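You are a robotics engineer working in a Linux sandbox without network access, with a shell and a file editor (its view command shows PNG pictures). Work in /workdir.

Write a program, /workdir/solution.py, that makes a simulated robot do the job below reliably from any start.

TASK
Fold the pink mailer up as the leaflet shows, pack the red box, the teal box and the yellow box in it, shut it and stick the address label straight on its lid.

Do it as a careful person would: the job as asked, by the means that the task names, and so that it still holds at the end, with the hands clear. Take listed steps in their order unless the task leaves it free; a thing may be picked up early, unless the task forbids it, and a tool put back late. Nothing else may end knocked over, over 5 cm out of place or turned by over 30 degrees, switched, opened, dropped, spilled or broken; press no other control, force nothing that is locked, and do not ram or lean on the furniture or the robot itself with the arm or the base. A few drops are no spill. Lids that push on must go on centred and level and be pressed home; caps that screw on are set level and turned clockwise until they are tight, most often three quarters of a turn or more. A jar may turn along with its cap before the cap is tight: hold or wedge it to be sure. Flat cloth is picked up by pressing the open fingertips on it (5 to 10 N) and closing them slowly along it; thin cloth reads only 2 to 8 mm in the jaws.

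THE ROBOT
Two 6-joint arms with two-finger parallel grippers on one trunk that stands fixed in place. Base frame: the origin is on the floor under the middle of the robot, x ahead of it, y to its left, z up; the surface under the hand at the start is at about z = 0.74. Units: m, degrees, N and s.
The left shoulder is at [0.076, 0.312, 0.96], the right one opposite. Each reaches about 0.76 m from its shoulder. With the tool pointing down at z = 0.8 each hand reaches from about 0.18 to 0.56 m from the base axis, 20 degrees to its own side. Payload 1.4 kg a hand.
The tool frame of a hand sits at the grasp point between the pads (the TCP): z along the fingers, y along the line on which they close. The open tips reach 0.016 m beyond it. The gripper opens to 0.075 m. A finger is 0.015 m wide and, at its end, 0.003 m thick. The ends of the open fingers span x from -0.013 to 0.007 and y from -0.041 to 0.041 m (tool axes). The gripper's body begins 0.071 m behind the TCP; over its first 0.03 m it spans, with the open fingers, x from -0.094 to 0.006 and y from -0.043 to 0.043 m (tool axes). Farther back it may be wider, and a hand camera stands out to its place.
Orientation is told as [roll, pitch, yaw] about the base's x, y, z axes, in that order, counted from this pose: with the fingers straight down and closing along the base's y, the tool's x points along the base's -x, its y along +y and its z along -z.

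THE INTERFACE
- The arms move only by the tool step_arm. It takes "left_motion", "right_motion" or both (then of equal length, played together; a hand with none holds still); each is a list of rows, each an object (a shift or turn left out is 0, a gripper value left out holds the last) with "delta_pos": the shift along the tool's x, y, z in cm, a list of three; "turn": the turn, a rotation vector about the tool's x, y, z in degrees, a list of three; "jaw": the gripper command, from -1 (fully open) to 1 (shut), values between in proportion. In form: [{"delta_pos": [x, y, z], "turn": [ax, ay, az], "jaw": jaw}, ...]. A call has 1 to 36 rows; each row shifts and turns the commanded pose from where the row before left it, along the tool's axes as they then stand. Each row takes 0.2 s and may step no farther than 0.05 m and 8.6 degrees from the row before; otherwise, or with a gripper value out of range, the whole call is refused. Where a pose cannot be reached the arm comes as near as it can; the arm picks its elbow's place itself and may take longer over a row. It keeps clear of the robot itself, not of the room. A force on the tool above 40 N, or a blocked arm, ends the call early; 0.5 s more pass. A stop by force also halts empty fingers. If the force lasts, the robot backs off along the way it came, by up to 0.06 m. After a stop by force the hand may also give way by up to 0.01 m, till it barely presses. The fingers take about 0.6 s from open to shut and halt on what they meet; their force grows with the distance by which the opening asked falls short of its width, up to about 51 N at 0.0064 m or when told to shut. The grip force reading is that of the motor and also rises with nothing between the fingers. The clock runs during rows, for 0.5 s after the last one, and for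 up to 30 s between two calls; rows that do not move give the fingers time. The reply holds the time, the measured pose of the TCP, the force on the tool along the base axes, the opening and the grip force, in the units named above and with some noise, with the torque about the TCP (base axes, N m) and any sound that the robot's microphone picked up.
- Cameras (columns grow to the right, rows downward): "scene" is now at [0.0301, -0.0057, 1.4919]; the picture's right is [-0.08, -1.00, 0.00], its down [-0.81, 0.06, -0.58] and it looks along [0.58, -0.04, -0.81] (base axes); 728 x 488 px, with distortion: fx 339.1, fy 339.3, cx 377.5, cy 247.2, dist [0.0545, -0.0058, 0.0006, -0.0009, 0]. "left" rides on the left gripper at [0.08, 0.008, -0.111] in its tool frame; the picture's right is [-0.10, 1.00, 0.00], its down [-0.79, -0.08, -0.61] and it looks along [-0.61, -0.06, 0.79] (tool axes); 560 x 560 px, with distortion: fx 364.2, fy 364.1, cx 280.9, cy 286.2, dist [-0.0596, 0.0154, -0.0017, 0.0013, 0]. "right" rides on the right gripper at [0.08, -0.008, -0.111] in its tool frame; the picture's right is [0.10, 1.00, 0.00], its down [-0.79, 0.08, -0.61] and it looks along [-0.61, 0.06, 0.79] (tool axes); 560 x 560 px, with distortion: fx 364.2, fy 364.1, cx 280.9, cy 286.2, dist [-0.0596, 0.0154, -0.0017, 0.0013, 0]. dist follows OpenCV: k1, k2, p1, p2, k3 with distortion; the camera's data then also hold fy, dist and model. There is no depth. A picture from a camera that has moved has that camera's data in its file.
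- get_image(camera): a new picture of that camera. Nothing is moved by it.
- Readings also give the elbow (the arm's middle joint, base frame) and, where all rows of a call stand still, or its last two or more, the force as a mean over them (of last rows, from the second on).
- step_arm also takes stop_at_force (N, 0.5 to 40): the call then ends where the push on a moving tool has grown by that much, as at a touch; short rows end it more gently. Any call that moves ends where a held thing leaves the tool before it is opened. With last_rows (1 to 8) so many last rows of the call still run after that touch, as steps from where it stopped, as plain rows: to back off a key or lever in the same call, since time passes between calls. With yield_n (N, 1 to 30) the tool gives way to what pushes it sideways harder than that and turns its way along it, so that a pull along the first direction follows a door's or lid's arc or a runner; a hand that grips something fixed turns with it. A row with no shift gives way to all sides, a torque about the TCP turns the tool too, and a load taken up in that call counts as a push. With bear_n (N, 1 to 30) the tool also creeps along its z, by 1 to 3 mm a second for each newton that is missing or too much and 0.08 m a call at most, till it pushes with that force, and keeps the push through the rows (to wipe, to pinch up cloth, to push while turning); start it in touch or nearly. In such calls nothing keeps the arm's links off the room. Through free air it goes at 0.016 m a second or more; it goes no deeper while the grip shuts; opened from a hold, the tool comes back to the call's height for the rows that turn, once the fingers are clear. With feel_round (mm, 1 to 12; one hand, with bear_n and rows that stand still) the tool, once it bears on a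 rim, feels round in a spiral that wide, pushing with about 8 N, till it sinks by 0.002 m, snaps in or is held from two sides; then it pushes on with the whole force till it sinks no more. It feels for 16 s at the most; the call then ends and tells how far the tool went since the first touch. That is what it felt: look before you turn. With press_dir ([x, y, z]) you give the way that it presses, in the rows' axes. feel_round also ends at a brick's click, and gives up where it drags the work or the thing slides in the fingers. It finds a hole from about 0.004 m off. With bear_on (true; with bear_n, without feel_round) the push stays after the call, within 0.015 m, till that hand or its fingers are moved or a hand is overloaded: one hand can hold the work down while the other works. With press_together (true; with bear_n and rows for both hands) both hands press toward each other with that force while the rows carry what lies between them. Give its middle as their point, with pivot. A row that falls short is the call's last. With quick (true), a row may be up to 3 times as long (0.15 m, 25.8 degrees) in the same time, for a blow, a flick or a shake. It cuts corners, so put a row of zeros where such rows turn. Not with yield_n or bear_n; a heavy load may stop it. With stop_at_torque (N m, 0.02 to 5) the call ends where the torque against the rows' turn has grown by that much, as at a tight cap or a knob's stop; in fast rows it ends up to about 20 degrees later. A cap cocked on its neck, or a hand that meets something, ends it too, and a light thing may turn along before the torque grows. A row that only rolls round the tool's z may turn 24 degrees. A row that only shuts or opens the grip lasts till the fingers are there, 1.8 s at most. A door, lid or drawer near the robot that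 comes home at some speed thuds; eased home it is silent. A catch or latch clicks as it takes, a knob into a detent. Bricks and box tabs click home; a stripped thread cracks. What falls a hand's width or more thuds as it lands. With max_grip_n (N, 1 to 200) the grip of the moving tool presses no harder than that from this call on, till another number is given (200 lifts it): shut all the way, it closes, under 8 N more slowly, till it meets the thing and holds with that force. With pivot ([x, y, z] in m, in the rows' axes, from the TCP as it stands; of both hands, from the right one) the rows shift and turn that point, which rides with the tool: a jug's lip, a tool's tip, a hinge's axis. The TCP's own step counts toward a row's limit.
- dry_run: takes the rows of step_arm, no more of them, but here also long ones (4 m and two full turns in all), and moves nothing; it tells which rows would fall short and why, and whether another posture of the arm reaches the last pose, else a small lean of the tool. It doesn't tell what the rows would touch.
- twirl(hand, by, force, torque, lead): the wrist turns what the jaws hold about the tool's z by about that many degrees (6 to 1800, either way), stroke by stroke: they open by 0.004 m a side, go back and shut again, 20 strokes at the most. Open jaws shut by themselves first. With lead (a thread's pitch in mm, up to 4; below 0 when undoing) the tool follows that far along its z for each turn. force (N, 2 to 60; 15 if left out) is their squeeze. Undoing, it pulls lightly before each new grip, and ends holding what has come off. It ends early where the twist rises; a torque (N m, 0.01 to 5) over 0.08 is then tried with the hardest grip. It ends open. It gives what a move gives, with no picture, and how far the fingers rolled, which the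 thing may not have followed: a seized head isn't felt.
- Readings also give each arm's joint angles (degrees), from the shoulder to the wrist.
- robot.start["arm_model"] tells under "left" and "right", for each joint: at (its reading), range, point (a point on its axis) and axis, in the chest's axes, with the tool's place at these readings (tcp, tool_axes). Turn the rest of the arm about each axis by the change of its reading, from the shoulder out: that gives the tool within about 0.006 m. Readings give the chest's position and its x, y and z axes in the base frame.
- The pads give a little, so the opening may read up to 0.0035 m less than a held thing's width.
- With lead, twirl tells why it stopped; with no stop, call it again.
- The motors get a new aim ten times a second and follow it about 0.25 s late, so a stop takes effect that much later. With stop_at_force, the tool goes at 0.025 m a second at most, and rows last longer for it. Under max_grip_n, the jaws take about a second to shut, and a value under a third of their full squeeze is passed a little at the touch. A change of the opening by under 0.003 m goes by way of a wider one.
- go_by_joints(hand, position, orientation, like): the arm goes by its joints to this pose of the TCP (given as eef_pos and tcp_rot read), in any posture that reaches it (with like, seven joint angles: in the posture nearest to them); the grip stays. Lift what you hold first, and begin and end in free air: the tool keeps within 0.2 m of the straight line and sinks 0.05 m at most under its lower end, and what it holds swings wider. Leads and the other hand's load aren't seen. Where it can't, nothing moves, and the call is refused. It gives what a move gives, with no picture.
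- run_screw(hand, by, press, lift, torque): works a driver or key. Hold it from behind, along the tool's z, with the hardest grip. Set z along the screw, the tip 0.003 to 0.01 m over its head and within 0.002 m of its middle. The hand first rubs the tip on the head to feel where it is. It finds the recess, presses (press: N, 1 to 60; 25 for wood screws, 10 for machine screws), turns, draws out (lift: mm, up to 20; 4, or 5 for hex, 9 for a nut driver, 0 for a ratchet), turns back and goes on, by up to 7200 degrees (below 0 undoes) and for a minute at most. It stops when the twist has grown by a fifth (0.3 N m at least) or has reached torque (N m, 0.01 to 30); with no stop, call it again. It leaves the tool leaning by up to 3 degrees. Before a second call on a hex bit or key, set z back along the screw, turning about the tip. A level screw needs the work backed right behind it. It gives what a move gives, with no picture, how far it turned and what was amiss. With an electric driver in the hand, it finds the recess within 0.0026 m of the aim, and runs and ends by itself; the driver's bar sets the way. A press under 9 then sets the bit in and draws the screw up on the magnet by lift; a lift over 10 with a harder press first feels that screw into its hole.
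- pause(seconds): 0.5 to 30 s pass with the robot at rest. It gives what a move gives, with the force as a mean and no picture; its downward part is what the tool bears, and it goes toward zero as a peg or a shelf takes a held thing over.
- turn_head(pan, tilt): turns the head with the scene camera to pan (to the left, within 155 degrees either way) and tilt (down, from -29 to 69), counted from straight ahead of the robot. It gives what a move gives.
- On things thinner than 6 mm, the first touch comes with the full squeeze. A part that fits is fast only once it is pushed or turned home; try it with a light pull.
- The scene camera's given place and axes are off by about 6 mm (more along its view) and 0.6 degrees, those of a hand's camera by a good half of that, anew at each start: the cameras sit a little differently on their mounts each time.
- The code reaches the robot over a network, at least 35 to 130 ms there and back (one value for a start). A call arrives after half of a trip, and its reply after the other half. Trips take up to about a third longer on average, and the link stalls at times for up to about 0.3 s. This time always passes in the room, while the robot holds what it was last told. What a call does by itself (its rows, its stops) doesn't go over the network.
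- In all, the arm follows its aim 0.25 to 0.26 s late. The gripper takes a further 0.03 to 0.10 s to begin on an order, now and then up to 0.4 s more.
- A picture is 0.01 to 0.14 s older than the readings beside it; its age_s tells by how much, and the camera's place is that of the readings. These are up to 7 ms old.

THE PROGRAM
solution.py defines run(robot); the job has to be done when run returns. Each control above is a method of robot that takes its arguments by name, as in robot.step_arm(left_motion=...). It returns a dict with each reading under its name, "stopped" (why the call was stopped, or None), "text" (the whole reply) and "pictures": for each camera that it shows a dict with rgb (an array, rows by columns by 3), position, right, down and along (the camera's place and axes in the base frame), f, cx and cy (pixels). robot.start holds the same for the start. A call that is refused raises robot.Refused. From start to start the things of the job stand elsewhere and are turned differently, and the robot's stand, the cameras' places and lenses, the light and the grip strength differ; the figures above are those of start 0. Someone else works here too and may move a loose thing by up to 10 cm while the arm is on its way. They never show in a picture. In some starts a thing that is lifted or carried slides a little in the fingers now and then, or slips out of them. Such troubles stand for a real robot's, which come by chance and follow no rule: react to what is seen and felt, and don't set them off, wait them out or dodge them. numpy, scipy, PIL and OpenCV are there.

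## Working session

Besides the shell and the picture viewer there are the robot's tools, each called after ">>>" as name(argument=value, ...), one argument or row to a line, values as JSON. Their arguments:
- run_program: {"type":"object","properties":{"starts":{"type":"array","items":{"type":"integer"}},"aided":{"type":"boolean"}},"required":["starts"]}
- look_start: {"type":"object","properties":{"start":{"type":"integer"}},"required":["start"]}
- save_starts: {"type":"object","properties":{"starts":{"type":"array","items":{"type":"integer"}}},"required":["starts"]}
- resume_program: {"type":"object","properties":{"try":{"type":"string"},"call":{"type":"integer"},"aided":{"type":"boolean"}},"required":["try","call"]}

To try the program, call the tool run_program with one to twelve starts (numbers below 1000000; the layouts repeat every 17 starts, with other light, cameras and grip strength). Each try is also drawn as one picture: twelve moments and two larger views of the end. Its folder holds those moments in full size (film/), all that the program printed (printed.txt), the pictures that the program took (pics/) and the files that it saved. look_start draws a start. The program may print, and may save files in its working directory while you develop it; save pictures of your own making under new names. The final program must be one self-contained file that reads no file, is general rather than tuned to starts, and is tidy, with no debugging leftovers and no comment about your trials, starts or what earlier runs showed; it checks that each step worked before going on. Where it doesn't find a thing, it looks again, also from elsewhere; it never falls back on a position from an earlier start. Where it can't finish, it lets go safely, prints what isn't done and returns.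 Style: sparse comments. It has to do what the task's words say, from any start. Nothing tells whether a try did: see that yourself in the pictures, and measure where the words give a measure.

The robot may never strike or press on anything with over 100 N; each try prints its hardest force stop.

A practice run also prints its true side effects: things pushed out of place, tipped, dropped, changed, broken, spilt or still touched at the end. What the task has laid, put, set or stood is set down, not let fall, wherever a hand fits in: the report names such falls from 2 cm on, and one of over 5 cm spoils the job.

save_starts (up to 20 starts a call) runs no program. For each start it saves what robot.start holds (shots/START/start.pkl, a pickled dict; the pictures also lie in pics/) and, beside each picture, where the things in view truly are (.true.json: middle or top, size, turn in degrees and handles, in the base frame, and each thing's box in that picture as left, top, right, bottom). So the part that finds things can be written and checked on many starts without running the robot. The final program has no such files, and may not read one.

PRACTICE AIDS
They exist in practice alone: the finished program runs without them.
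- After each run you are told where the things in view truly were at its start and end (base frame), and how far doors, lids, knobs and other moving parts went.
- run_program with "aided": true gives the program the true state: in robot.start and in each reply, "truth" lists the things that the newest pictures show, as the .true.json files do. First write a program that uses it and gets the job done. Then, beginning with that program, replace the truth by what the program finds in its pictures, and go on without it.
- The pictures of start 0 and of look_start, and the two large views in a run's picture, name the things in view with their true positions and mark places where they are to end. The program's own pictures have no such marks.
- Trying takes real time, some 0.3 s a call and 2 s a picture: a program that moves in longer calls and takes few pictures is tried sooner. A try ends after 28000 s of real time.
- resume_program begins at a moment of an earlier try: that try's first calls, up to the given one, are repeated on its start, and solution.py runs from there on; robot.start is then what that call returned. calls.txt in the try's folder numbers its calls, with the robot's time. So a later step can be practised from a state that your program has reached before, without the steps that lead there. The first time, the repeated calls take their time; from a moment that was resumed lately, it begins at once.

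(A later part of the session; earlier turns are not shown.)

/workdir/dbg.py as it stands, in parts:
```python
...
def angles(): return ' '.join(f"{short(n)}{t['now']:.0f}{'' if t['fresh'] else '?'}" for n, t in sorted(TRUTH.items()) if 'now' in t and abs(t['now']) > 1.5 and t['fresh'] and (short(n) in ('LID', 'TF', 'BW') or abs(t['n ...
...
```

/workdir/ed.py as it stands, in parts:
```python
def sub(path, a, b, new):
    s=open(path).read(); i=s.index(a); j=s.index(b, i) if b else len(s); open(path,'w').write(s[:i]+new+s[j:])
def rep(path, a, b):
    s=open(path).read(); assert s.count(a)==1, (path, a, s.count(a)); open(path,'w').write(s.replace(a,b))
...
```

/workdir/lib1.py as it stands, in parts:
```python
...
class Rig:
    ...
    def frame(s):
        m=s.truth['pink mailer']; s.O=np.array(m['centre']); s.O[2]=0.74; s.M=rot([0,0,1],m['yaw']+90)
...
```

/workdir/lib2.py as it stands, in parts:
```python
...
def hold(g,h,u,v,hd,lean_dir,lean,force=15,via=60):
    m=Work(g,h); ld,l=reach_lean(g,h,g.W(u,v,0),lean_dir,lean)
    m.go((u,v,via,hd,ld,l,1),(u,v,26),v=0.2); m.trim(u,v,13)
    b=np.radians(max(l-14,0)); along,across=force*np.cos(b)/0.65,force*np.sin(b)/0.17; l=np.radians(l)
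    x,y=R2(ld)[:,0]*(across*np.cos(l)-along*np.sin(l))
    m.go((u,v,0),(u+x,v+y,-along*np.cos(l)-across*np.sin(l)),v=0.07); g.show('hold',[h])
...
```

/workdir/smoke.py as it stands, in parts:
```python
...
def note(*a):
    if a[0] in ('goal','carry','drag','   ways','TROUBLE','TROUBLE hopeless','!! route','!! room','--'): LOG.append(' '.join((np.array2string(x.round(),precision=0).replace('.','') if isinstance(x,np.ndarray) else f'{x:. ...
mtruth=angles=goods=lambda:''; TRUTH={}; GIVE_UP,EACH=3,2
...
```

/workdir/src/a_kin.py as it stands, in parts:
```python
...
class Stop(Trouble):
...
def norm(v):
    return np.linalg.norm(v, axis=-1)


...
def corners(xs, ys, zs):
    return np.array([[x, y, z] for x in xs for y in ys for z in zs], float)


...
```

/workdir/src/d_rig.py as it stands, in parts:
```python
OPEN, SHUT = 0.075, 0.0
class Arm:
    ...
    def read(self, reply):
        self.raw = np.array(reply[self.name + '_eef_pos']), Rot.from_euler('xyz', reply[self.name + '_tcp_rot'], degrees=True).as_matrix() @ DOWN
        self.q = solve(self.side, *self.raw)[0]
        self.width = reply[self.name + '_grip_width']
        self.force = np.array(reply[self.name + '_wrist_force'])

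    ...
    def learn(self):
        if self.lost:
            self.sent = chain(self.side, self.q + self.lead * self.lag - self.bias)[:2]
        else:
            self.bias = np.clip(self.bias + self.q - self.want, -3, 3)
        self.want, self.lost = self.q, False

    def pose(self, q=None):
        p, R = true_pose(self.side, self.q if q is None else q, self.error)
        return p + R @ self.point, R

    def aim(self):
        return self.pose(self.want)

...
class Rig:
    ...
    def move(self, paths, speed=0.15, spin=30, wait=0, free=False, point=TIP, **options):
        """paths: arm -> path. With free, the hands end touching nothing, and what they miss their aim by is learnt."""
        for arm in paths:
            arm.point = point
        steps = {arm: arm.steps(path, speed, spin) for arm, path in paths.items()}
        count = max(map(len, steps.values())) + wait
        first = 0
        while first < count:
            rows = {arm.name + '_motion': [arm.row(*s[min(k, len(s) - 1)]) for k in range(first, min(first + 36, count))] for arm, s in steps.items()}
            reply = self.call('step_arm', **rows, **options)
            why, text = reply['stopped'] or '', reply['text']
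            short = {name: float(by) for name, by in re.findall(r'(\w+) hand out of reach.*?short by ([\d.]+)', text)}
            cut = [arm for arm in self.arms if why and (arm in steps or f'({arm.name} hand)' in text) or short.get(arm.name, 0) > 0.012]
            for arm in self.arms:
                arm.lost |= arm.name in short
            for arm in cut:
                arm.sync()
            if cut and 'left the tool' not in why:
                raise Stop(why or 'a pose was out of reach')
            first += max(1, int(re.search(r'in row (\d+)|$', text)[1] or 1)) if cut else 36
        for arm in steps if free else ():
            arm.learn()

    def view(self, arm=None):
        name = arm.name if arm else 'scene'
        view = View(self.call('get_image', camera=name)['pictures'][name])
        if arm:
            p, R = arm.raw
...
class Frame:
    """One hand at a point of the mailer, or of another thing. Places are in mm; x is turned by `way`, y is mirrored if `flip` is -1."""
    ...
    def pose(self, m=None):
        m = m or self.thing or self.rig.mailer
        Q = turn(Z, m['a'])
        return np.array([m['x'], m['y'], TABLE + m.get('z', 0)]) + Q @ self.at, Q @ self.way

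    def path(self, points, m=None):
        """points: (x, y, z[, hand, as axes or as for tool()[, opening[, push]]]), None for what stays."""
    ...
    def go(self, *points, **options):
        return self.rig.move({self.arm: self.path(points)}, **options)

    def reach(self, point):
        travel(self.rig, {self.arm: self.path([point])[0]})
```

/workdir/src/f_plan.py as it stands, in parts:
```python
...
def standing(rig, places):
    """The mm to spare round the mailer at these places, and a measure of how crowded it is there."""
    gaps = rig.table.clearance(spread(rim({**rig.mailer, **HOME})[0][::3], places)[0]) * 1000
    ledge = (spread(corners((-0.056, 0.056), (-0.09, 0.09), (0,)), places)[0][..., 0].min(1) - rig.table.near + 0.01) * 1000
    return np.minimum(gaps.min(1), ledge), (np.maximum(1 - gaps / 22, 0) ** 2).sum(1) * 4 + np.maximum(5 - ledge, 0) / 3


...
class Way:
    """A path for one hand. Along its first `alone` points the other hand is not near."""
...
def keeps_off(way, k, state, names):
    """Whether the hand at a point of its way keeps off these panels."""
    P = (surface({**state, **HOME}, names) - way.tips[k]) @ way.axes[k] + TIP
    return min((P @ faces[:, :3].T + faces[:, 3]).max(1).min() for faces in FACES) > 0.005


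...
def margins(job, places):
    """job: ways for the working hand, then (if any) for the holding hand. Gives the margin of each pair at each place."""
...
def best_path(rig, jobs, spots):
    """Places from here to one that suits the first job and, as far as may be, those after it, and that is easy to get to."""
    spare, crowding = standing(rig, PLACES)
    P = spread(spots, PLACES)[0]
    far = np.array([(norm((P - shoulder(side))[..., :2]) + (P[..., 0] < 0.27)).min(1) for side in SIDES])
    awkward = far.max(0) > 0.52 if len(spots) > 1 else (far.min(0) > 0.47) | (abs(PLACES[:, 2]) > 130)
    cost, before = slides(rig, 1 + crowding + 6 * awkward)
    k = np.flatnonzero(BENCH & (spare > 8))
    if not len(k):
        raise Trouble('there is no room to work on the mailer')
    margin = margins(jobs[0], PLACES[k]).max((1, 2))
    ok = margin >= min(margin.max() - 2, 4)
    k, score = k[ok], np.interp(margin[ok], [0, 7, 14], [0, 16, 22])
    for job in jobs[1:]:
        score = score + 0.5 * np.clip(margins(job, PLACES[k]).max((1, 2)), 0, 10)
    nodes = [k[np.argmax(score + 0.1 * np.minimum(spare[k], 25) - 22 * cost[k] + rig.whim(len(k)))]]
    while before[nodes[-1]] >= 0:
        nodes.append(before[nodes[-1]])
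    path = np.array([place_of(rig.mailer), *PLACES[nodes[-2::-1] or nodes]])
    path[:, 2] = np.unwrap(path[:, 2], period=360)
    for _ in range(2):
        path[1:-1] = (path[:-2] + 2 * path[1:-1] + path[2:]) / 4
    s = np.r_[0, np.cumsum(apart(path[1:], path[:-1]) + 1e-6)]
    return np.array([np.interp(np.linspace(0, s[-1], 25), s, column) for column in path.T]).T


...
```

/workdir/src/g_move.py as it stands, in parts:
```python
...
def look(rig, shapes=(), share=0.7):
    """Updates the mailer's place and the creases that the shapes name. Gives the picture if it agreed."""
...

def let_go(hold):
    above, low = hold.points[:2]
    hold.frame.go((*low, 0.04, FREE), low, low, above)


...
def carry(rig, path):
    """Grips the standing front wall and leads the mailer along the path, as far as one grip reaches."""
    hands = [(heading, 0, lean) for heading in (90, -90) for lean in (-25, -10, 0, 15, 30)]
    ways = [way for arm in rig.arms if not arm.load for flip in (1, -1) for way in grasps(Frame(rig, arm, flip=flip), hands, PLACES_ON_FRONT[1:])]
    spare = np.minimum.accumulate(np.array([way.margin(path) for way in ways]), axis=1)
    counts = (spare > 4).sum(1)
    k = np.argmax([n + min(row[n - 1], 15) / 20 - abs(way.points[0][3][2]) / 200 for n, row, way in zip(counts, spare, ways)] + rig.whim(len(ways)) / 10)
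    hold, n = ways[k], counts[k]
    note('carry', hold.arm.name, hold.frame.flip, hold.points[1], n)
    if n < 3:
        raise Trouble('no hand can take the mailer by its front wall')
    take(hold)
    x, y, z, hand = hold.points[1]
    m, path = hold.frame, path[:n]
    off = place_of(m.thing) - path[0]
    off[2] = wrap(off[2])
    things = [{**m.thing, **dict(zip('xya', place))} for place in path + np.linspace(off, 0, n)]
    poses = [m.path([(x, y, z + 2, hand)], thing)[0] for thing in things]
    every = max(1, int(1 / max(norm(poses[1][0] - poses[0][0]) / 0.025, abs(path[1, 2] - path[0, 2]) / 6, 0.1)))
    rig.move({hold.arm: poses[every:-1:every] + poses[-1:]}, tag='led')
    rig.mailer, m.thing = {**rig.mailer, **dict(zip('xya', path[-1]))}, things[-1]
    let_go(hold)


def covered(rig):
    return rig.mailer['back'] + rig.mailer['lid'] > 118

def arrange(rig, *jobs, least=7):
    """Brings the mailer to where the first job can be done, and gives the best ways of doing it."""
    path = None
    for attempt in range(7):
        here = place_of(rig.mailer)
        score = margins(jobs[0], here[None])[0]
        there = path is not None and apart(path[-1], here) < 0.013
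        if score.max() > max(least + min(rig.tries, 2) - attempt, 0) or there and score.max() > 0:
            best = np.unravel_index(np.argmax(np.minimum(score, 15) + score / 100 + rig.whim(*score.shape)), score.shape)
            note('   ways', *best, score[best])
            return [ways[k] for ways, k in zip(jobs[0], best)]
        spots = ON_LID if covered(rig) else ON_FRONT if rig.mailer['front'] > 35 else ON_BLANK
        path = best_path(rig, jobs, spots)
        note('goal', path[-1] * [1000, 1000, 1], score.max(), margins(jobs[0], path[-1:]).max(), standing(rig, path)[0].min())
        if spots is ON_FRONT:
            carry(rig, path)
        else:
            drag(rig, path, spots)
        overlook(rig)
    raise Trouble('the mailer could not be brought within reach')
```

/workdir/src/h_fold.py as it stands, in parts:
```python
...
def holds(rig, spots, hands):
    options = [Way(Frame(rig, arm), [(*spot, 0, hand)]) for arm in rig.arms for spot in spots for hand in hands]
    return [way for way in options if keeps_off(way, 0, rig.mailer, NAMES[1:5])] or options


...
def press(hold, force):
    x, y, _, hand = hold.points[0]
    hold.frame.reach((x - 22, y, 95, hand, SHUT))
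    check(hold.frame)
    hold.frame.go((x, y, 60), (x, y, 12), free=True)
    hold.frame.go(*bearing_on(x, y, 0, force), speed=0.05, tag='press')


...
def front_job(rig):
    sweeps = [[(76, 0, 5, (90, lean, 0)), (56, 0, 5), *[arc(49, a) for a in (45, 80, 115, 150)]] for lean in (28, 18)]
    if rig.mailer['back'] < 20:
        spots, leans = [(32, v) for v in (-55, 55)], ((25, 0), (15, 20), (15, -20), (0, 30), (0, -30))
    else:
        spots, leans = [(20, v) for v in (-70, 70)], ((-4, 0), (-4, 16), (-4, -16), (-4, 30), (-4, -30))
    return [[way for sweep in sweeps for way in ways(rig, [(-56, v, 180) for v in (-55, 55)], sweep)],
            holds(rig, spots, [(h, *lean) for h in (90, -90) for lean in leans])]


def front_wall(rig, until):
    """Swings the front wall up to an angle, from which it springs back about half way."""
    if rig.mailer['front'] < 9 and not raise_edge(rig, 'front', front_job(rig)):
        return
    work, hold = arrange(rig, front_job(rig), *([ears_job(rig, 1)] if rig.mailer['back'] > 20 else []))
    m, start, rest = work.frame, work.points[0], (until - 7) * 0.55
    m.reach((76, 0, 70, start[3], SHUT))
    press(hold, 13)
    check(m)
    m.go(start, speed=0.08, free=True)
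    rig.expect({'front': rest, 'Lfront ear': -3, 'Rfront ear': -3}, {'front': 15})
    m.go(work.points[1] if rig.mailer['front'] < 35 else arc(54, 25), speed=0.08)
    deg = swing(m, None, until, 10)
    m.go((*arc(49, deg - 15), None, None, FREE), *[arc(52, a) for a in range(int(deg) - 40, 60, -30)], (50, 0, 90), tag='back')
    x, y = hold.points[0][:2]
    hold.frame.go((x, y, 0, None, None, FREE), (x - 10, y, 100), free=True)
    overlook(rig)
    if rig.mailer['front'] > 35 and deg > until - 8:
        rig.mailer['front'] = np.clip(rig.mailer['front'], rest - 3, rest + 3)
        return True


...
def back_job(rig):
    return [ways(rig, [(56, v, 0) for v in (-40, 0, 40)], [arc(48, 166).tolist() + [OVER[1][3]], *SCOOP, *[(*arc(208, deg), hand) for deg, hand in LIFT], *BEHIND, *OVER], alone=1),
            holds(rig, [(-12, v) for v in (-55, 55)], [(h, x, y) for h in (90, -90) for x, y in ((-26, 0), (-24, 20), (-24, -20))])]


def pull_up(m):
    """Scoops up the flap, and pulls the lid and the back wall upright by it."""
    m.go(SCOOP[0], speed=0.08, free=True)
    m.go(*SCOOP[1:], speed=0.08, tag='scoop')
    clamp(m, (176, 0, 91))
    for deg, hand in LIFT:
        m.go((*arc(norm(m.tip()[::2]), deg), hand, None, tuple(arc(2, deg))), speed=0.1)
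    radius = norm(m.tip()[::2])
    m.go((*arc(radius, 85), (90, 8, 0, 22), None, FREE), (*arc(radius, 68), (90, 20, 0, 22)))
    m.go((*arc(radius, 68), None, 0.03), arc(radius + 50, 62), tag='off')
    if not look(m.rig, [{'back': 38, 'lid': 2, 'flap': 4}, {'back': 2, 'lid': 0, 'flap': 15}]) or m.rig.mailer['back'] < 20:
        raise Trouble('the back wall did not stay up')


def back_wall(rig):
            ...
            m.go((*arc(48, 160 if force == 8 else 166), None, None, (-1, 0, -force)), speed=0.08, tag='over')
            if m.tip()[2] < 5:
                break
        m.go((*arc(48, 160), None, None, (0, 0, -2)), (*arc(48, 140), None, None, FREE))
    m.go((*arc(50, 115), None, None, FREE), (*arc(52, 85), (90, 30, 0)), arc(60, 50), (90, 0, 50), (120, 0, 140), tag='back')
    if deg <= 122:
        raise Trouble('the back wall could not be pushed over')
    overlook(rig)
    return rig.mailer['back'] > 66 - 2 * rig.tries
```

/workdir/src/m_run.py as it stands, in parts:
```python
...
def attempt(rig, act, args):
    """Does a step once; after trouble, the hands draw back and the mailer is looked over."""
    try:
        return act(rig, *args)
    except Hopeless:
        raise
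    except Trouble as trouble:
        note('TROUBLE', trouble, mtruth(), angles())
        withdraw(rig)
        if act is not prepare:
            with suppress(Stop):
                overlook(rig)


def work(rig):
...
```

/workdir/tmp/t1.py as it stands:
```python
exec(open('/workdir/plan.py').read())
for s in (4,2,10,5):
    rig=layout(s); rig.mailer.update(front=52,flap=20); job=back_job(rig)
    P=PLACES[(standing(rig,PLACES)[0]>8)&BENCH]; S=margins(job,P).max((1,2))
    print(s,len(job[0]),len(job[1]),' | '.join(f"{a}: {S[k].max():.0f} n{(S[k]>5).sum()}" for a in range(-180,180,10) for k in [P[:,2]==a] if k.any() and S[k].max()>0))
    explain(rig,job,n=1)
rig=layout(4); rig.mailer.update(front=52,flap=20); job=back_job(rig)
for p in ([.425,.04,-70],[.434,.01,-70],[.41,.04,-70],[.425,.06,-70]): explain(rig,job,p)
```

View /workdir/tmp/a.png

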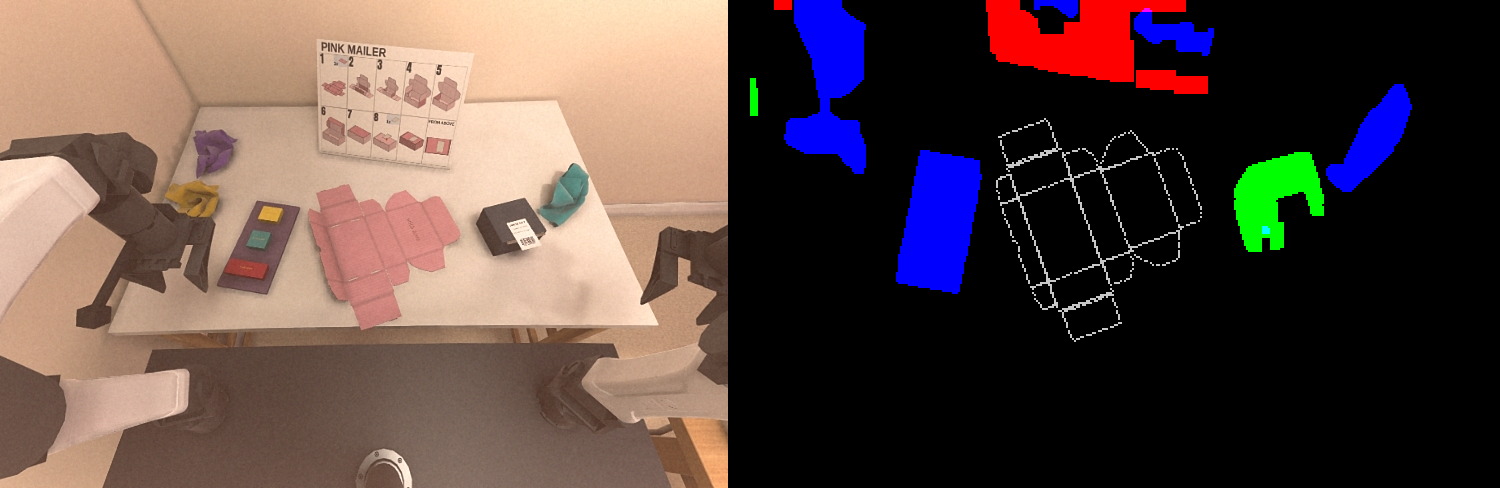

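```bash
cd /workdir; cat > tmp/e1.py <<'E'
from ed import *
rep(D,"""        for arm in steps if free else ():
            arm.learn()
""","""        for arm in steps if free else ():
            miss = arm.pose()[0] - arm.aim()[0]
            if norm(miss) > 0.008: note('   miss', arm.name, miss * 1000, arm.force)
            if norm(miss) > 0.012 and arm.force @ miss > 9 * norm(miss) and not arm.lost:
                raise Stop('the hand met something')
            arm.learn()
""")
rep(H,"options = [Way(Frame(rig, arm), [(*spot, 0, hand)]) for arm in rig.arms for spot in spots for hand in hands]\n    return [way for way in options if keeps_off(way, 0,",
"options = [Way(Frame(rig, arm), [(x - 22, y, 95, hand, SHUT), (x, y, 0)], 1) for arm in rig.arms for x, y in spots for hand in hands]\n    return [way for way in options if keeps_off(way, 1,")
rep(H,"""    x, y, _, hand = hold.points[0]
    hold.frame.reach((x - 22, y, 95, hand, SHUT))
""","""    above, (x, y, _) = hold.points
    hold.frame.reach(above)
""")
rep(H,"sweeps = [[(76, 0, 5, (90, lean, 0)), (56, 0, 5),","sweeps = [[(76, 0, 70, (90, lean, 0), SHUT), (76, 0, 5), (56, 0, 5),")
rep(H,"for v in (-55, 55)], sweep)],","for v in (-55, 55)], sweep, alone=1)],")
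rep(H,"""    m, start, rest = work.frame, work.points[0], (until - 7) * 0.55
    m.reach((76, 0, 70, start[3], SHUT))
""","""    m, (above, start, under, *_), rest = work.frame, work.points, (until - 7) * 0.55
    m.reach(above)
""")
rep(H,"m.go(work.points[1] if rig","m.go(under if rig")
import re
s=open(H).read().replace("x, y = hold.points[0][:2]","x, y, _ = hold.points[1]"); open(H,'w').write(s)
rep(H,"[(h, x, y) for h in (90, -90) for x, y in ((-26, 0), (-24, 20), (-24, -20))])]","[(h, x, y) for h in (70, 90, 110, -70, -90, -110) for x, y in ((-26, 0), (-24, 20), (-24, -20))])]")
rep(H,"""    if not look(m.rig, [{'back': 38, 'lid': 2, 'flap': 4}, {'back': 2, 'lid': 0, 'flap': 15}]) or m.rig.mailer['back'] < 20:""",
"""    if not look(m.rig, [{'back': 38, 'lid': 2, 'flap': 4}, {'back': 2, 'lid': 0, 'flap': 15}, {'back': 5, 'lid': 50, 'flap': 0}]) or m.rig.mailer['back'] < 20:""")
rep(H,"return rig.mailer['back'] > 66 - 2 * rig.tries","return rig.mailer['back'] > 72 - 3 * rig.tries")
sub(G,"    things = [{**m.thing","    let_go(hold)\n\n\ndef covered","""    things = [{**m.thing, **dict(zip('xya', place))} for place in path + np.linspace(off, 0, n)]
    poses = [m.path([(x, y, z + 2, hand)], thing)[0][:2] for thing in things]
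    every = max(1, int(1 / max(norm(poses[1][0] - poses[0][0]) / 0.025, abs(path[1, 2] - path[0, 2]) / 6, 0.1)))
    marks, arm = [0, *range(every, n - 1, every), n - 1], hold.arm
    for leg in [marks[:1], *(marks[k:k + 4] for k in range(1, len(marks), 4)), marks[-1:], marks[-1:]]:
        lag = (arm.aim()[0] - arm.pose()[0]) * [1, 1, 0.5]
        rig.move({arm: [(poses[k][0] + lag, poses[k][1]) for k in leg]}, tag='led')
    rig.mailer = {**rig.mailer, **dict(zip('xya', path[-1]))}
    m.thing = {**things[-1], 'x': things[-1]['x'] + lag[0], 'y': things[-1]['y'] + lag[1]}
""")
rep(G,"if score.max() > max(least + min(rig.tries, 2) - attempt, 0) or there and score.max() > 0:","if score.max() > max(least + min(rig.tries, 2) - attempt, 3) or there and score.max() > 4:")
rep(F,"(np.maximum(1 - gaps / 22, 0) ** 2).sum(1) * 4","(np.maximum(1 - gaps / 32, 0) ** 3).sum(1) * 4")
rep(F,"""    path[:, 2] = np.unwrap(""","""    nearby = path[-1] + corners((0, -0.007, 0.007), (0, -0.009, 0.009), (0, -4, 4))
    path[-1] = nearby[np.argmax(np.minimum(np.minimum(margins(jobs[0], nearby).max((1, 2)), standing(rig, nearby)[0]), 10))]
    path[:, 2] = np.unwrap(""")
E
python tmp/e1.py; sed -n 1,30p ed.py; sed -n '/^def corners/,/^$/p' src/*.py; sed -n '/def covered/,+2p' src/g_move.py; sed -n '/marks, arm/,+10p' src/g_move.py; time python tmp/t1.py
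```

```text
def sub(path, a, b, new):
    s=open(path).read(); i=s.index(a); j=s.index(b, i) if b else len(s); open(path,'w').write(s[:i]+new+s[j:])
def rep(path, a, b):
    s=open(path).read(); assert s.count(a)==1, (path, a, s.count(a)); open(path,'w').write(s.replace(a,b))
A,B,C,D,E,F,G,H,I,J,K,L,M=sorted(__import__('glob').glob('/workdir/src/*.py'))
def corners(xs, ys, zs):
    return np.array([[x, y, z] for x in xs for y in ys for z in zs], float)

def covered(rig):
    return rig.mailer['back'] + rig.mailer['lid'] > 118

    marks, arm = [0, *range(every, n - 1, every), n - 1], hold.arm
    for leg in [marks[:1], *(marks[k:k + 4] for k in range(1, len(marks), 4)), marks[-1:], marks[-1:]]:
        lag = (arm.aim()[0] - arm.pose()[0]) * [1, 1, 0.5]
        rig.move({arm: [(poses[k][0] + lag, poses[k][1]) for k in leg]}, tag='led')
    rig.mailer = {**rig.mailer, **dict(zip('xya', path[-1]))}
    m.thing = {**things[-1], 'x': things[-1]['x'] + lag[0], 'y': things[-1]['y'] + lag[1]}
    let_go(hold)


def covered(rig):
    return rig.mailer['back'] + rig.mailer['lid'] > 118
4 12 56 -100: 4 n0 | -90: 1 n0 | -80: 11 n9 | -70: 16 n10 | 70: 1 n0
   [410.  60. -70.] 16.0 | r+1 (90, 22, 0) j3@12:18 st@12:37 cl8@13:21 tr@0:80 | l+1 (-70, -24, -20) j5@0:26 st@1:274 cl3@1:21 tr@1:23 | cross 38 gap18,0:10
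2 12 56 -80: 8 n1 | -70: 14 n7 | 70: 5 n0 | 80: 1 n0 | 90: 1 n0
   [395. 100. -70.] 14.0 | r+1 (90, 22, 0) j3@9:18 st@9:20 cl15@1:18 tr@0:70 | l+1 (-70, -26, 0) j5@0:14 st@0:275 cl13@0:32 tr@1:29 | cross 53 gap8,0:10
10 12 56 -100: 1 n0 | 70: 7 n4 | 80: 1 n0 | 90: 1 n0 | 100: 1 n0
   [410. -80.  70.] 7.0 | l-1 (90, 22, 0) j3@12:20 st@9:27 cl14@1:7 tr@0:80 | r+1 (70, -26, 0) j5@0:16 st@0:254 cl8@1:27 tr@0:39 | cross 53 gap8,0:10
5 12 56 -120: 13 n16 | -110: 15 n27 | -100: 11 n15 | -90: 18 n8 | -80: 20 n16 | -70: 13 n4
   [410. -20. -80.] 20.0 | r+1 (90, 22, 0) j3@12:22 st@12:53 cl9@1:34 tr@0:96 | l+1 (-70, -24, -20) j5@0:21 st@1:231 cl3@1:20 tr@1:26 | cross 44 gap18,0:16
   [425.  40. -70.] 12.0 | r+1 (90, 22, 0) j3@12:12 st@12:21 cl11@1:15 tr@0:90 | l+1 (-70, -26, 0) j5@0:20 st@0:223 cl8@1:36 tr@0:49 | cross 53 gap8,0:10
   [434.  10. -70.] 2.0 | r+1 (90, 22, 0) j3@12:6 st@12:10 cl11@1:2 tr@0:97 | l+1 (90, -26, 0) j3@0:49 st@0:83 cl12@1:32 tr@1:127 | cross 93 gap18,0:5
   [410.  40. -70.] 10.0 | r+1 (90, 22, 0) j3@12:17 st@12:36 cl11@1:10 tr@0:80 | l+1 (90, -24, 20) j3@0:22 st@1:39 cl12@1:12 tr@1:144 | cross 98 gap18,0:18
   [425.  60. -70.] 14.0 | r+1 (90, 22, 0) j3@12:14 st@12:22 cl8@13:21 tr@0:90 | l+1 (-70, -26, 0) j5@0:17 st@0:233 cl8@1:36 tr@0:49 | cross 53 gap8,0:10
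real	0m7.761s
user	0m6.165s
sys	0m1.745s
```

```bash
cd /workdir; cat src/j_pack.py src/k_shut.py src/l_label.py
```

```text
GOODS = {'teal': np.array([0.05, 0.05, 0.02]), 'yellow': np.array([0.055, 0.045, 0.018]), 'red': np.array([0.1, 0.04, 0.018])}
BOARD, FLOOR = 0.01, 0.0016


def blobs(view, mask, least):
    """The outlines of a mask's larger parts: each filled, and as points where nothing hides it."""
    mask = morph(morph(mask & (view.hidden == 0), cv2.MORPH_OPEN, 3), cv2.MORPH_CLOSE, 5)
    near = cv2.dilate(cv2.copyMakeBorder(view.hidden[1:-1, 1:-1], 1, 1, 1, 1, cv2.BORDER_CONSTANT, value=255), np.ones((5, 5), np.uint8))
    found = cv2.findContours(mask.astype(np.uint8), cv2.RETR_EXTERNAL, cv2.CHAIN_APPROX_NONE)[0]
    for line in sorted(found, key=cv2.contourArea, reverse=True)[:6]:
        edge = line[near[line[:, 0, 1], line[:, 0, 0]] == 0, 0]
        if cv2.contourArea(line) > least and len(edge) > 20:
            yield cv2.drawContours(np.zeros_like(near), [line], 0, 1, -1) > 0, edge[::1 + len(edge) // 120].astype(float)


def outside(points, P):
    n = (np.roll(P, -1, 0) - P)[:, ::-1] * [1, -1]
    return dot(points[:, None] - P, n / (norm(n)[:, None] + 1e-9)).max(1)


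def fit_cuboid(view, blob, size, pose, start, firm=0.02):
    """Fits the values for pose(values) to a blob that holds a box's top and any part of its shaded sides.
    Gives how well they agree, how much of the top is in view, and the values."""
    region, edge = blob

    def hulls(x):
        centre, R = pose(x)
        uv = view.project(corners(*np.outer(size, [-0.5, 0.5])) @ R.T + centre)
        return [P[cv2.convexHull(P.astype(np.float32), returnPoints=False)[:, 0]] for P in (uv[1::2], uv)]

    def miss(x):
        top, whole = (outside(edge, P) + 0.7 for P in hulls(x))
        return np.r_[np.minimum(top, 0) + np.maximum(whole, 0) + 0.03 * whole, firm * (x - start)]
    x = least_squares(miss, start, loss='soft_l1', max_nfev=20).x
    top, whole = (cv2.fillConvexPoly(np.zeros_like(view.hidden), np.round(P * 8).astype(np.int32), 1, shift=3) > 0 for P in hulls(x))
    seen = top & (view.hidden == 0)
    return (seen & region).sum() / (1 + (seen | region & ~whole).sum()), seen.sum() / (1 + cv2.contourArea(hulls(x)[0].astype(np.float32))), x


def tinted(view, name):
    r, g, b = np.moveaxis(view.log - view.white, -1, 0)
    return {'teal': (r - g < -0.1) & (b - g > -0.2), 'yellow': (b - g < -0.3) & (r - g < 0.38), 'red': (r - g > 0.45) & (abs(b - g) < 0.25),
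            'board': (g < np.percentile(g, 90) - 0.5) & (r - g < 0.3) & (b - g > 0.3 * (r - g) - 0.01)}[name]


def see_box(view, name):
    """The place of a box that lies flat, or None. Cloths have the same colours, so off the board the fit must be better."""
    size, best, board = GOODS[name], (0.7, None), tinted(view, 'board')
    for blob in blobs(view, tinted(view, name), 120):
        ring = morph(blob[0], cv2.MORPH_DILATE, 13) & ~morph(blob[0], cv2.MORPH_DILATE, 5) & (view.hidden == 0)
        level = BOARD if board[ring].sum() > 0.3 * ring.sum() else 0
        z = TABLE + level + size[2] / 2
        centre = view.onto(np.argwhere(blob[0]).mean(0)[::-1], z)[0]
        area = blob[0].sum() * (norm(centre - view.p) / view.K[0, 0]) ** 2 / size[0] / size[1]
        if norm(centre - shoulder(1)) > 0.78 or not 0.2 < area < 2.5:
            continue
        for a in range(0, 180, 30):
            share, seen, x = fit_cuboid(view, blob, size, lambda x: (centre + x * [0.001, 0.001, 0], turn(Z, x[2])), np.r_[0, 0, a])
            if seen > (0.5 if level else 0.9) and share + 5 * level > best[0]:
                best = (share + 5 * level, dict(zip('xya', (*centre[:2] + x[:2] / 1000, x[2])), level=level))
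    return best[1]


def vantages(rig, arm):
    """Pictures of the table: from the head, with the head turned, then from above with a hand."""
    park(rig, *rig.arms)
    yield rig.view()
    rig.call('turn_head', pan=25 * arm.side, tilt=60)
    view = rig.view()
    rig.call('turn_head', pan=0, tilt=60)
    yield view
    for x, y in ((0.3, 0.36), (0.42, 0.36), (0.36, 0.14)):
        travel(rig, {arm: (np.array([x, y * arm.side - 0.09, 0.97]), tool(0, nod=15), OPEN)})
        yield rig.view(arm)


def find(rig, arm, see, what):
    for view in vantages(rig, arm):
        found = see(view)
        if found:
            return found
    raise Trouble(f'the {what} was not found')


# for each box: the place of the middle of its back face in the mailer, and the hands that may put it there
SLOTS = {'teal': ((57, -37), [(0, 0, 7, 40)]), 'yellow': ((57, 28), [(0, 0, 0, 40)]),
         'red': ((-3, 0), [(heading, 10, 0, nod) for heading in (90, -90) for nod in (0, 15, 30)])}


def bite(hand, z=0):
    """From a box's foot to the fingertips."""
    return unit(hand[0]) * hand[3] / 8 + Z * (z + 9 - hand[3] / 20)


def slot_ways(rig, name):
    (u, v), hands = SLOTS[name]
    return [Way(Frame(rig, rig.left, u, v), [(*bite(hand, 85) - 24 * X, hand), tuple(bite(hand) - 24 * X)]) for hand in hands]


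def pack_job(rig, name):
    return [slot_ways(rig, name)]


def grips(rig, name, box):
    """Margin, frame at the box, width and way into the mailer for each possible grip, the best first."""
    out, arm, here = [], rig.left, place_of(rig.mailer)[None]
    for way, turned in product(slot_ways(rig, name), (0, 90, 180, 270)):
        hand = way.points[0][3]
        width = GOODS[name][int((hand[0] + turned) % 180 == 0)]
        m = Frame(rig, arm, way=turned, thing=box)
        pick = Way(m, [(*bite(hand, box['level'] * 1000 + z), (hand[0], 0, 0, hand[3])) for z in (60, 0)])
        if width < 0.06:
            out.append((min(pick.margin(place_of(box)[None], 1)[0], way.margin(here)[0]), pick, width, way))
    return sorted(out, key=lambda g: -min(g[0], 10) - g[0] / 50 - g[2] * 200)


def fetch(rig, name, box):
    """Hooks two fingertips behind a box that lies too far off, and draws it nearer."""
    arm, level = rig.left, box['level'] * 1000
    out = np.array([box['x'], box['y'], 0]) - shoulder(arm.side) * [1, 1, 0]
    quarter = round(wrap(bearing(out) - box['a']) / 90)
    m, x = Frame(rig, arm, way=90 * quarter, thing=box), GOODS[name][quarter % 2] * 500
    if norm(out) < 0.48:
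        raise Trouble(f'the {name} box lies where it cannot be gripped')
    m.reach((x + 22, 0, level + 60, (0, 0, 0, 42), 0.035))
    m.go((x + 22, 0, level + 9), speed=0.06, free=True)
    m.go((x + 4 - min(130, (norm(out) - 0.46) * 1000), 0, level + 9), speed=0.06)
    m.go((*m.tip() + (15, 0, 0),), (*m.tip() + (15, 0, 70),))


def pick_up(rig, name):
    arm = rig.left
    box = find(rig, arm, lambda view: see_box(view, name), name + ' box')
    margin, pick, width, way = grips(rig, name, box)[0]
    note('box', name, place_of(box) * [1000, 1000, 1], box['level'] * 1000, margin, width * 1000, pick.points[0][3])
    if margin < 2:
        return fetch(rig, name, box)
    m, (above, low) = pick.frame, pick.points
    m.reach((*above, min(OPEN, width + 0.024)))
    m.go((*low[:2], low[2] + 30), speed=0.08, free=True)
    seen = see_box(rig.view(arm), name) or see_box(rig.view(), name)
    if seen is None or norm(place_of(seen)[:2] - place_of(box)[:2]) > 0.015:
        return m.go(above)
    note('   seen', (place_of(seen) - place_of(box)) * [1000, 1000, 1], seen['level'])
    box.update({k: (box[k] + seen[k]) / 2 for k in 'xy'})
    m.go((*low[:2], low[2] + 20), low, speed=0.06, tag='down')
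    m.go((*low, SHUT), wait=3, tag='grip')
    held = abs(arm.width + 0.001 - width) < 0.004
    m.go(*[(*low, OPEN)] * (3 - 3 * held), (*low[:2], 75), speed=0.1, free=True, tag='lifted')
    if held and arm.width > width - 0.005:
        size = min((GOODS[name], GOODS[name][[1, 0, 2]]), key=lambda size: abs(size[1] - width))
        arm.load, rig.carried = size[0] / 2, (size, way.points[0][3])


def lay_in(rig, name):
    """Sets the held box down in its place."""
    size, hand = rig.carried
    look(rig)
    way = arrange(rig, [[way for way in slot_ways(rig, name) if way.points[0][3] == hand]], least=1)[0]
    m, arm, above = way.frame, way.arm, way.points[0]
    width, depth = size[1], size[hand[0] // 90 % 2] * 1000
    m.reach(above)
    if arm.width < width - 0.005:
        arm.load = 0
        return
    check(m)
    tilt = tool(*hand) @ tool(0, nod=hand[3]).T
    height = -(corners(*np.outer(size, [-500, 500])) @ tilt.T)[:, 2].min()
    x, y, z = [-depth / 2, 0, FLOOR * 1000 + height] + tilt @ (bite((0, 0, 0, hand[3])) - Z * size[2] * 500)
    clear = -18 if hand[0] == 0 else 0
    m.go((x + clear, y, z + 75, hand), (x + clear, y, z + 26), speed=0.06, tag='in')
    m.go((x + clear, y, z + 3), (x, y, z + 2), (x, y, z, None, None, (0, 0, -2)), speed=0.04, tag='laid')
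    if m.tip()[2] > z + 5:
        m.go((x, y, z), wait=5, max_grip_n=3, tag='ease')
    m.go((x, y, z, None, width + 0.005, FREE), wait=3, max_grip_n=200, tag='open')
    m.go((x, y, 35), (x + clear, y, 100), speed=0.08, free=True, tag='out')
    arm.load = 0


def packed(rig, name):
    """Whether a scene picture shows the box's colour within the mailer's rim."""
    view = overlook(rig)
    Q = turn(Z, rig.mailer['a'])
    inside = view.fill([np.array([[-54, -84, 62], [58, -84, 62], [58, 84, 62], [-54, 84, 62]]) / 1000 @ Q.T + place_of(rig.mailer) * [1, 1, 0] + TABLE * Z]) > 0
    note('   packed', (morph(tinted(view, name), cv2.MORPH_OPEN, 3) & inside).sum())
    return (morph(tinted(view, name), cv2.MORPH_OPEN, 3) & inside).sum() > 150


def pack(rig, name):
    if not rig.left.load:
        arrange(rig, pack_job(rig, name), *[pack_job(rig, other) for other in GOODS])
        pick_up(rig, name)
    if rig.left.load:
        lay_in(rig, name)
        return packed(rig, name)


def at_lid(v, r, n, opening, slope=93):
    """A hand that straddles the open lid from the side, its front finger n mm before the lid."""
    Q = turn(Y, 90 - slope)
    return (*[58, 0, 62] + Q @ [opening * 500 - n, v, r], Q @ tool(-90, 0, 55), opening)


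WING = [(165, 75, -20, 0.03), (120, 60, -15, 0.03), (118, 60, 15, 0.05), (106, 60, 36, 0.06), (88, 60, 44, 0.052), (68, 60, 40, 0.043), (55, 60, 30, 0.033)]


def wing_job(rig, side):
    slope = min(93, rig.mailer['back'] + rig.mailer['lid'])
    return side_job(rig, side, [at_lid(*p, slope) for p in WING[:2]] + [at_lid(*p) for p in WING[2:]])


def wing(rig, side):
    """Pushes a wing over and squeezes it flat on the lid, from where it springs back to a right angle."""
    work, hold = arrange(rig, wing_job(rig, side), wing_job(rig, -side))
    m, name = work.frame, SIDES[side] + 'wing'
    take(hold)
    m.reach(work.points[0])
    check(m)
    rig.expect({name: 85, 'lid': 92 - rig.mailer['back']}, {name: 45}, {name: 0})
    m.go(work.points[1], speed=0.08, free=True)
    for p in pushing(work.points[2:], 0.7):
        m.go(p, speed=0.06, tag='wing')
    m.go((*at_lid(55, 60, 0, SHUT), FREE), speed=0.06, wait=3, tag='flat')
    m.go(at_lid(55, 60, 30, 0.06), at_lid(120, 65, 35, 0.07), at_lid(175, 80, 35, 0.07), speed=0.06, tag='off')
    let_go(hold)
    overlook(rig)
    return rig.mailer[name] > 72


def on_lid(open_by, r, flap=0, d=0):
    """A point r mm along the lid and d mm on along its flap."""
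    x, _, z = arc(r, open_by) + arc(d, open_by - flap)
    return 55 - x, 0, 63 + z


def fork(tilt, back=0, push=FREE):
    """One fingertip behind the back wall, the other above the lid, which is then about 12 degrees less open than the tilt."""
    x, _, z = arc(37.5, tilt)
    return 58 + back - x, 0, 45 + z, (-90, tilt, 0), OPEN, push


def cam(x, z, ahead=0, nod=40):
    """Both open fingers, the edges on their heel's side upright."""
    return x, 0, z, (0, 0, 0, nod), 0.07, (ahead, 0, 0)


LOWER = [(115, 0, 205, (-90, 50, 0), SHUT)] + [(*on_lid(deg, r), (-90, lean, 0)) for deg, r, lean in (
    (97, 150, 50), (85, 150, 50), (71, 150, 48), (57, 140, 42), (45, 115, 35), (33, 95, 28), (20, 85, 20), (6, 85, 15))]
CREASE = [cam(-125, 125), cam(-100, 100), cam(-98, 62), cam(-94, 43, 0.7), cam(-79, 30, 2), cam(-104, 27)]
EDGE = [(cam(x, z, ahead), tilt) for x, z, ahead, tilt in ((-125, 58, 0, 25), (-110, 58, 0.7, 26), (-96, 58, 2, 34), (-72, 63, 2.8, 46), (-50, 72, 3, 51))]
CLOSED = {'back': 90.5, 'lid': 90.5, 'flap': 88, 'Lwing': 90, 'Rwing': 90}


def shut_job(rig):
    return [ways(rig, [(0, 0, 0)], CREASE + [p for p, _ in EDGE])[::2], ways(rig, [(0, 0, 0)], LOWER + [fork(60, 20), fork(30)], alone=len(LOWER))]


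def shut(rig):
    if not covered(rig):
        with suppress(Trouble):
            arrange(rig, label_job(rig), shut_job(rig))
    work, hold = arrange(rig, shut_job(rig), label_job(rig))
    m, back = work.frame, hold.frame
    back.reach(LOWER[0])
    check(back)
    back.go(LOWER[1], speed=0.08, free=True)
    back.go(*LOWER[2:], speed=0.08, tag='lower')
    back.go(LOWER[-3], (20, 0, 160, (-90, 45, 0)), free=True, tag='off')
    rig.mailer.update(lid=133 - rig.mailer['back'])
    rig.loose.update(['lid', 'flap'])
    m.reach(CREASE[0])
    sight(m)
    back.go(fork(60, 20), free=True)
    sight(back)
    back.go(fork(56, 2), fork(40), fork(25, 0, (0, 0, -1)), speed=0.06, tag='fork')
    for p in CREASE[1:]:
        m.go(p, speed=0.08, tag='crease')
    m.go(cam(-125, 35), EDGE[0][0], free=True, tag='away')
    for p, tilt in EDGE[1:]:
        rig.move({m.arm: m.path([p]), back.arm: back.path([fork(tilt, 0, (-p[5][0], 0, -0.5))])}, speed=0.06, tag='edge')
        note('      back', back.tip(), back.local(back.arm.aim()[0]))
    rig.view(m.arm)
    for tilt, force in ((40, 2), (30, 3), (30, 5), (30, 7), (30, 9)):
        back.go(fork(tilt, 0, (-1.5, 0, -force)), speed=0.06, tag='down')
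        p, R = back.arm.pose()
        height = max(back.local(p + R @ Y * s * OPEN / 2)[2] for s in (1, -1))
        note('      front', m.tip(), height)
        if height < 91:
            break
    rig.view(m.arm)
    rig.move({m.arm: m.path([cam(-95, 78)]), back.arm: back.path([fork(28, 2, (0, 0, -2))])}, speed=0.06, tag='out')
    back.go(fork(14, 3, (0, 0, -6)), speed=0.06, tag='home')
    back.go(fork(20, 5), (40, 0, 130), speed=0.06, tag='off')
    rig.fix({**CLOSED, 'lid': 48, 'flap': 58})
    m.go(CREASE[0], free=True)
    fit = peek(m, [{'lid': CLOSED['lid'], 'flap': CLOSED['flap']}, {'lid': 70, 'flap': 70}, {'lid': 48, 'flap': 58}])
    closed = fit and fit.state['lid'] > 84
    if closed:
        rig.fix(CLOSED)
    else:
        rig.expect({'lid': 48, 'flap': 58}, {'lid': CLOSED['lid'], 'flap': CLOSED['flap']})
    overlook(rig)
    return closed


FEEDER, SPOT = 75, -22
LABEL = np.array([0.04, 0.025, 0])
BORDERS = [(np.linspace(a, b, 14) * LABEL, n) for a, b, n in (
    ((1, -0.8, 0), (1, 0.8, 0), X), ((-0.9, 1, 0), (0.9, 1, 0), Y), ((-0.9, -1, 0), (0.9, -1, 0), -Y), ((-1, -0.8, 0), (-1, 0.8, 0), -X))]


def see_label(view, near, reach, swing, height, slope=0):
    """The place of the label, within `reach` and `swing` of a place, or None."""
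    light = cv2.morphologyEx(view.log[..., 1], cv2.MORPH_CLOSE, np.ones((3, 3), np.uint8))

    def pixels(P, places):
        return view.project(spread(P @ turn(Y, slope).T + (TABLE + height / 1000) * Z, places)[0])

    def contrast(places, d):
        uv = pixels(np.vstack([P + s * d * n for s in (-1, 1) for P, n in BORDERS]), places)
        (inner, outer), seen = view.sample(light, uv).reshape(-1, 2, 4, 14).swapaxes(0, 1), view.open_at(uv).reshape(-1, 2, 4, 14).all(1)
        return (np.minimum(inner - outer, 1) * seen).sum(-1) / np.maximum(seen.sum(-1), 5)
    offs = np.arange(-reach, reach + 0.001, 0.005)
    places = near + corners(offs, offs, (0,))
    places = places[view.sample(light, pixels(corners((-0.02, 0.02), (-0.015, 0.015), (0,)), places)).max(1) > view.white[1] - 0.6]
    if not len(places):
        return None
    scores = {a: contrast(places + a * Z, 0.005)[:, :3].min(1) for a in range(-swing, swing + 1, 8)}
    a = max(scores, key=lambda a: scores[a].max())
    place = places[scores[a].argmax()] + a * Z
    for d in (0.004, 0.0025, 0.0015, 0.001):
        tries = place + corners(*np.outer([d, d, 1300 * d], np.linspace(-1, 1, 9)))
        score = contrast(tries, d).sum(1)
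        place = np.average(tries, 0, np.exp(30 * (score - score.max())))
    note('   label', place * [1000, 1000, 1], contrast(place[None], 0.003)[0] * 10)
    return dict(zip('xya', place)) if contrast(place[None], 0.003)[0, :3].min() > 0.2 else None


def by_end(x, z, slope, opening, back=0):
    """Fingers above and below the label, pointing along it and downward by `slope`."""
    dx, _, dz = arc(back, slope)
    return x - dx, 0, z + dz, (-90, slope - 90, 0), opening


def take_label(rig):
    """Grips the end that juts out from the feeder, and peels the label off."""
    arm = rig.right
    label = find(rig, arm, lambda view: see_label(view, np.array([0.42, -0.38, 0]), 0.27, 64, FEEDER), 'label')
    Frame(rig, arm, thing=label).reach((-35, 0, FEEDER + 50, (0, 0, 0, 18), OPEN))
    label = see_label(rig.view(arm), place_of(label), 0.03, 16, FEEDER)
    if not label:
        raise Trouble('the label is not where it was seen')
    m = Frame(rig, arm, thing=label)
    grips = [Way(m, [by_end(-26, FEEDER + 2, slope, 0.036, 45), by_end(-26, FEEDER + 2, slope, 0.036), by_end(-26, FEEDER + 70, slope, SHUT)])
             for slope in range(20, 61, 5)]
    before, at, up = max(grips, key=lambda way: min(way.margin(place_of(label)[None], 2)[0], 7)).points
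    note('   slope', 90 + at[3][1])
    m.reach(before)
    m.go(at, speed=0.05, free=True)
    m.go((*at[:4], SHUT), wait=3)
    m.go(up, speed=0.04, free=True, tag='peeled')
    arm.load = 0.07


HOVER = by_end(-23, LID + 32, 12, SHUT)


def dab(u, heading, lean=15):
    hand = heading, lean, 0
    return [(u, 0, LID + 7, hand, SHUT, FREE), (u, 0, LID - 1, None, None, (0, 0, -5)), (u, 0, LID - 1), (u, 0, LID + 7, None, None, FREE)]


def label_job(rig):
    return [ways(rig, [(0, SPOT, 0)], [HOVER, by_end(-25, LID + 5, 18, SHUT), by_end(-80, LID + 9, 18, SHUT)], [rig.right]),
            [way for heading in (-90, -125) for way in ways(
                rig, [(0, SPOT, 0)], [dab(-40, heading)[0], (80, 0, LID + 55, (heading, 30, 0), SHUT), dab(0, heading, 30)[0]], [rig.left], 1)]]


def line_up(rig, m):
    """Holds the label over its place, and gives the frame in which the hand must go down to lay it there."""
    goal = np.array([*m.pose()[0][:2], rig.mailer['a']])
    lay = Frame(rig, m.arm, flip=m.flip, thing=dict(zip('xya', goal)))
    for _ in range(3):
        lay.go(HOVER, speed=0.05, free=True)
        held = see_label(rig.view(), goal, 0.025, 16, lay.tip()[2] - 8, 17)
        note(goods())
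        if not held:
            m.arm.load = 0
            raise Trouble('the label is not in the hand')
        off = place_of(held) - goal
        note('   off', off * [1000, 1000, 1])
        lay.thing = dict(zip('xya', place_of(lay.thing) - off))
        if norm(off * [1000, 1000, 2]) < 4.5:
            break
    return lay


def stick_label(rig):
    """One hand lays the label on the lid, the other pins it and then presses it down from its middle outwards."""
    work, press = arrange(rig, label_job(rig), least=-2 if rig.right.load else 4)
    m, p, beside = work.frame, press.frame, press.points[1]
    heading = beside[3][0]
    if not m.arm.load:
        take_label(rig)
        look(rig)
    m.reach(by_end(-23, LID + 55, 12, SHUT))
    verify(rig)
    lay = line_up(rig, m)
    p.reach(beside)
    sight(p)
    lay.go(HOVER, by_end(-23, LID + 18, 14, SHUT), by_end(-24, LID + 6, 18, SHUT), speed=0.04, tag='lay')
    note(goods())
    p.go((20, 0, LID + 25), dab(20, heading, 30)[0], free=True)
    for u in (20, 10):
        p.go(*dab(u, heading, 30), speed=0.05)
    p.go(*dab(0, heading, 30)[:3], speed=0.05, tag='dab')
    lay.go(by_end(-24, LID + 10, 18, 0.01), by_end(-24, LID + 10, 18, 0.01), by_end(-70, LID + 10, 18, 0.01), speed=0.03, tag='out')
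    m.arm.load = 0
    lay.go(by_end(-130, LID + 50, 25, 0.01))
    p.go(dab(0, heading, 30)[3], dab(0, heading)[0], speed=0.05, free=True)
    note(TRUTH.get('address label'), goods())
    for u in (*range(2, 40, 5), *range(-2, -40, -5)):
        p.go(*dab(u, heading)[:3], speed=0.05, tag='dab')
        p.go(dab(u, heading)[3], speed=0.05)
    p.go(beside, free=True)
    note(TRUTH.get('address label'), goods())
    rig.view(p.arm)
    stuck = see_label(overlook(rig), np.array([*m.pose()[0][:2], rig.mailer['a']]), 0.025, 16, LID)
    if stuck: note('   stuck', m.local(np.array([stuck['x'], stuck['y'], TABLE])), stuck['a'] - rig.mailer['a'], goods())
    if not stuck or abs(stuck['a'] - rig.mailer['a']) > 6:
        raise Hopeless('the label does not lie straight on the lid')
    return True
```

```bash
cd /workdir; cat > tmp/e2.py <<'E'
from ed import *
rep(M,"""    except Trouble as trouble:
        note('TROUBLE', trouble, mtruth(), angles())
""","""    except Exception as trouble:
        note('TROUBLE', trouble if isinstance(trouble, Trouble) else __import__('traceback').format_exc()[-700:], mtruth(), angles())
""")
E
python tmp/e2.py; ./mk | tail -5; (timeout 500 python smoke.py 4 10 3 > tmp/sm1.txt 2>&1 &  timeout 500 python smoke.py 2 0 7 > tmp/sm2.txt 2>&1; wait); cut -c1-400 tmp/sm1.txt tmp/sm2.txt; cat sm.py
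```

```text
undefined STATE in restore
unused ['ConvexHull', 'Counter', 'LABEL', 'on_lid', 'pack', 'sys']
twice {'Rig'}
10:16:06
4 [] calls 450 sim 741 cpu 16 carry 6 drag 2 ['!! room right -7 None', '!! route left 9 3 [ 1 17] 10 10 11 68 15']
10 [] calls 451 sim 730 cpu 14 carry 8 drag 0 ['!! room left -9 None']
3 [] calls 510 sim 857 cpu 20 carry 11 drag 4 ['!! route right 18 3 [ 0 18] 56 6 61 28 19', '!! route right 11 3 [ 0 13] -5 -5 36 88 30', '!! route left 7 3 [ 1 18] -11 -11 12 68 36']
2 [] calls 455 sim 747 cpu 18 carry 7 drag 2 ['!! room left -6 gone', '!! room right -6 None', '!! route left 8 1 [ 1 18] -3 -3 11 68 28']
0 [] calls 443 sim 730 cpu 14 carry 6 drag 2 ['!! room left 0 gone', '!! route right 25 2 [ 1 16] 3 3 66 7 20', '!! route left 8 1 [ 1 18] -1 -1 11 68 26']
7 [] calls 473 sim 790 cpu 16 carry 9 drag 2 ['!! room right -3 None', '!! route right 18 3 [ 0 18] 56 6 61 28 19', '!! route right 11 3 [ 0 13] -5 -5 36 88 30', '!! route left 8 3 [ 1 18] -7 -7 12 68 32']
import sys,glob,re
for d in sorted(glob.glob(f'/workdir/runs/{sys.argv[1]}*'),key=lambda d:int(d.split('start')[1])):
    out=[];step='';n=0
    try: L=open(d+'/log.txt').read().split('\n')
    except OSError: continue
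    for i,l in enumerate(L,1):
        if l.startswith('--'):
            w=l.split()[1:]; again=w[-1].isdigit(); step=' '.join(x for x in w if x!='the')
            if again: out.append(f'{i}:AGAIN {step}')
        elif l.startswith('TROUBLE'): out.append(f'{i}:[{step}] {l[8:110]}')
        elif l.startswith('!!') and not (l.startswith('!! route') and float(l.split()[-1])<15): out.append(f'{i}:{l[3:40]}')
        elif '** moved' in l: out.append(f'{i}:{l.strip()[3:60]}')
        elif '>>' in l and 'click' not in l and 'stopped in row' not in l: out.append(f'{i}:{l.strip()[4:90]}')
    last=[l for l in L if l.startswith('==')]
    print(d.split('_')[1], f"carry{sum(l.startswith('carry') for l in L)} drag{sum(l.startswith('drag ') for l in L)} lines{len(L)}", last[-1][2:150] if last else '', '\n    '+' ; '.join(out))
```

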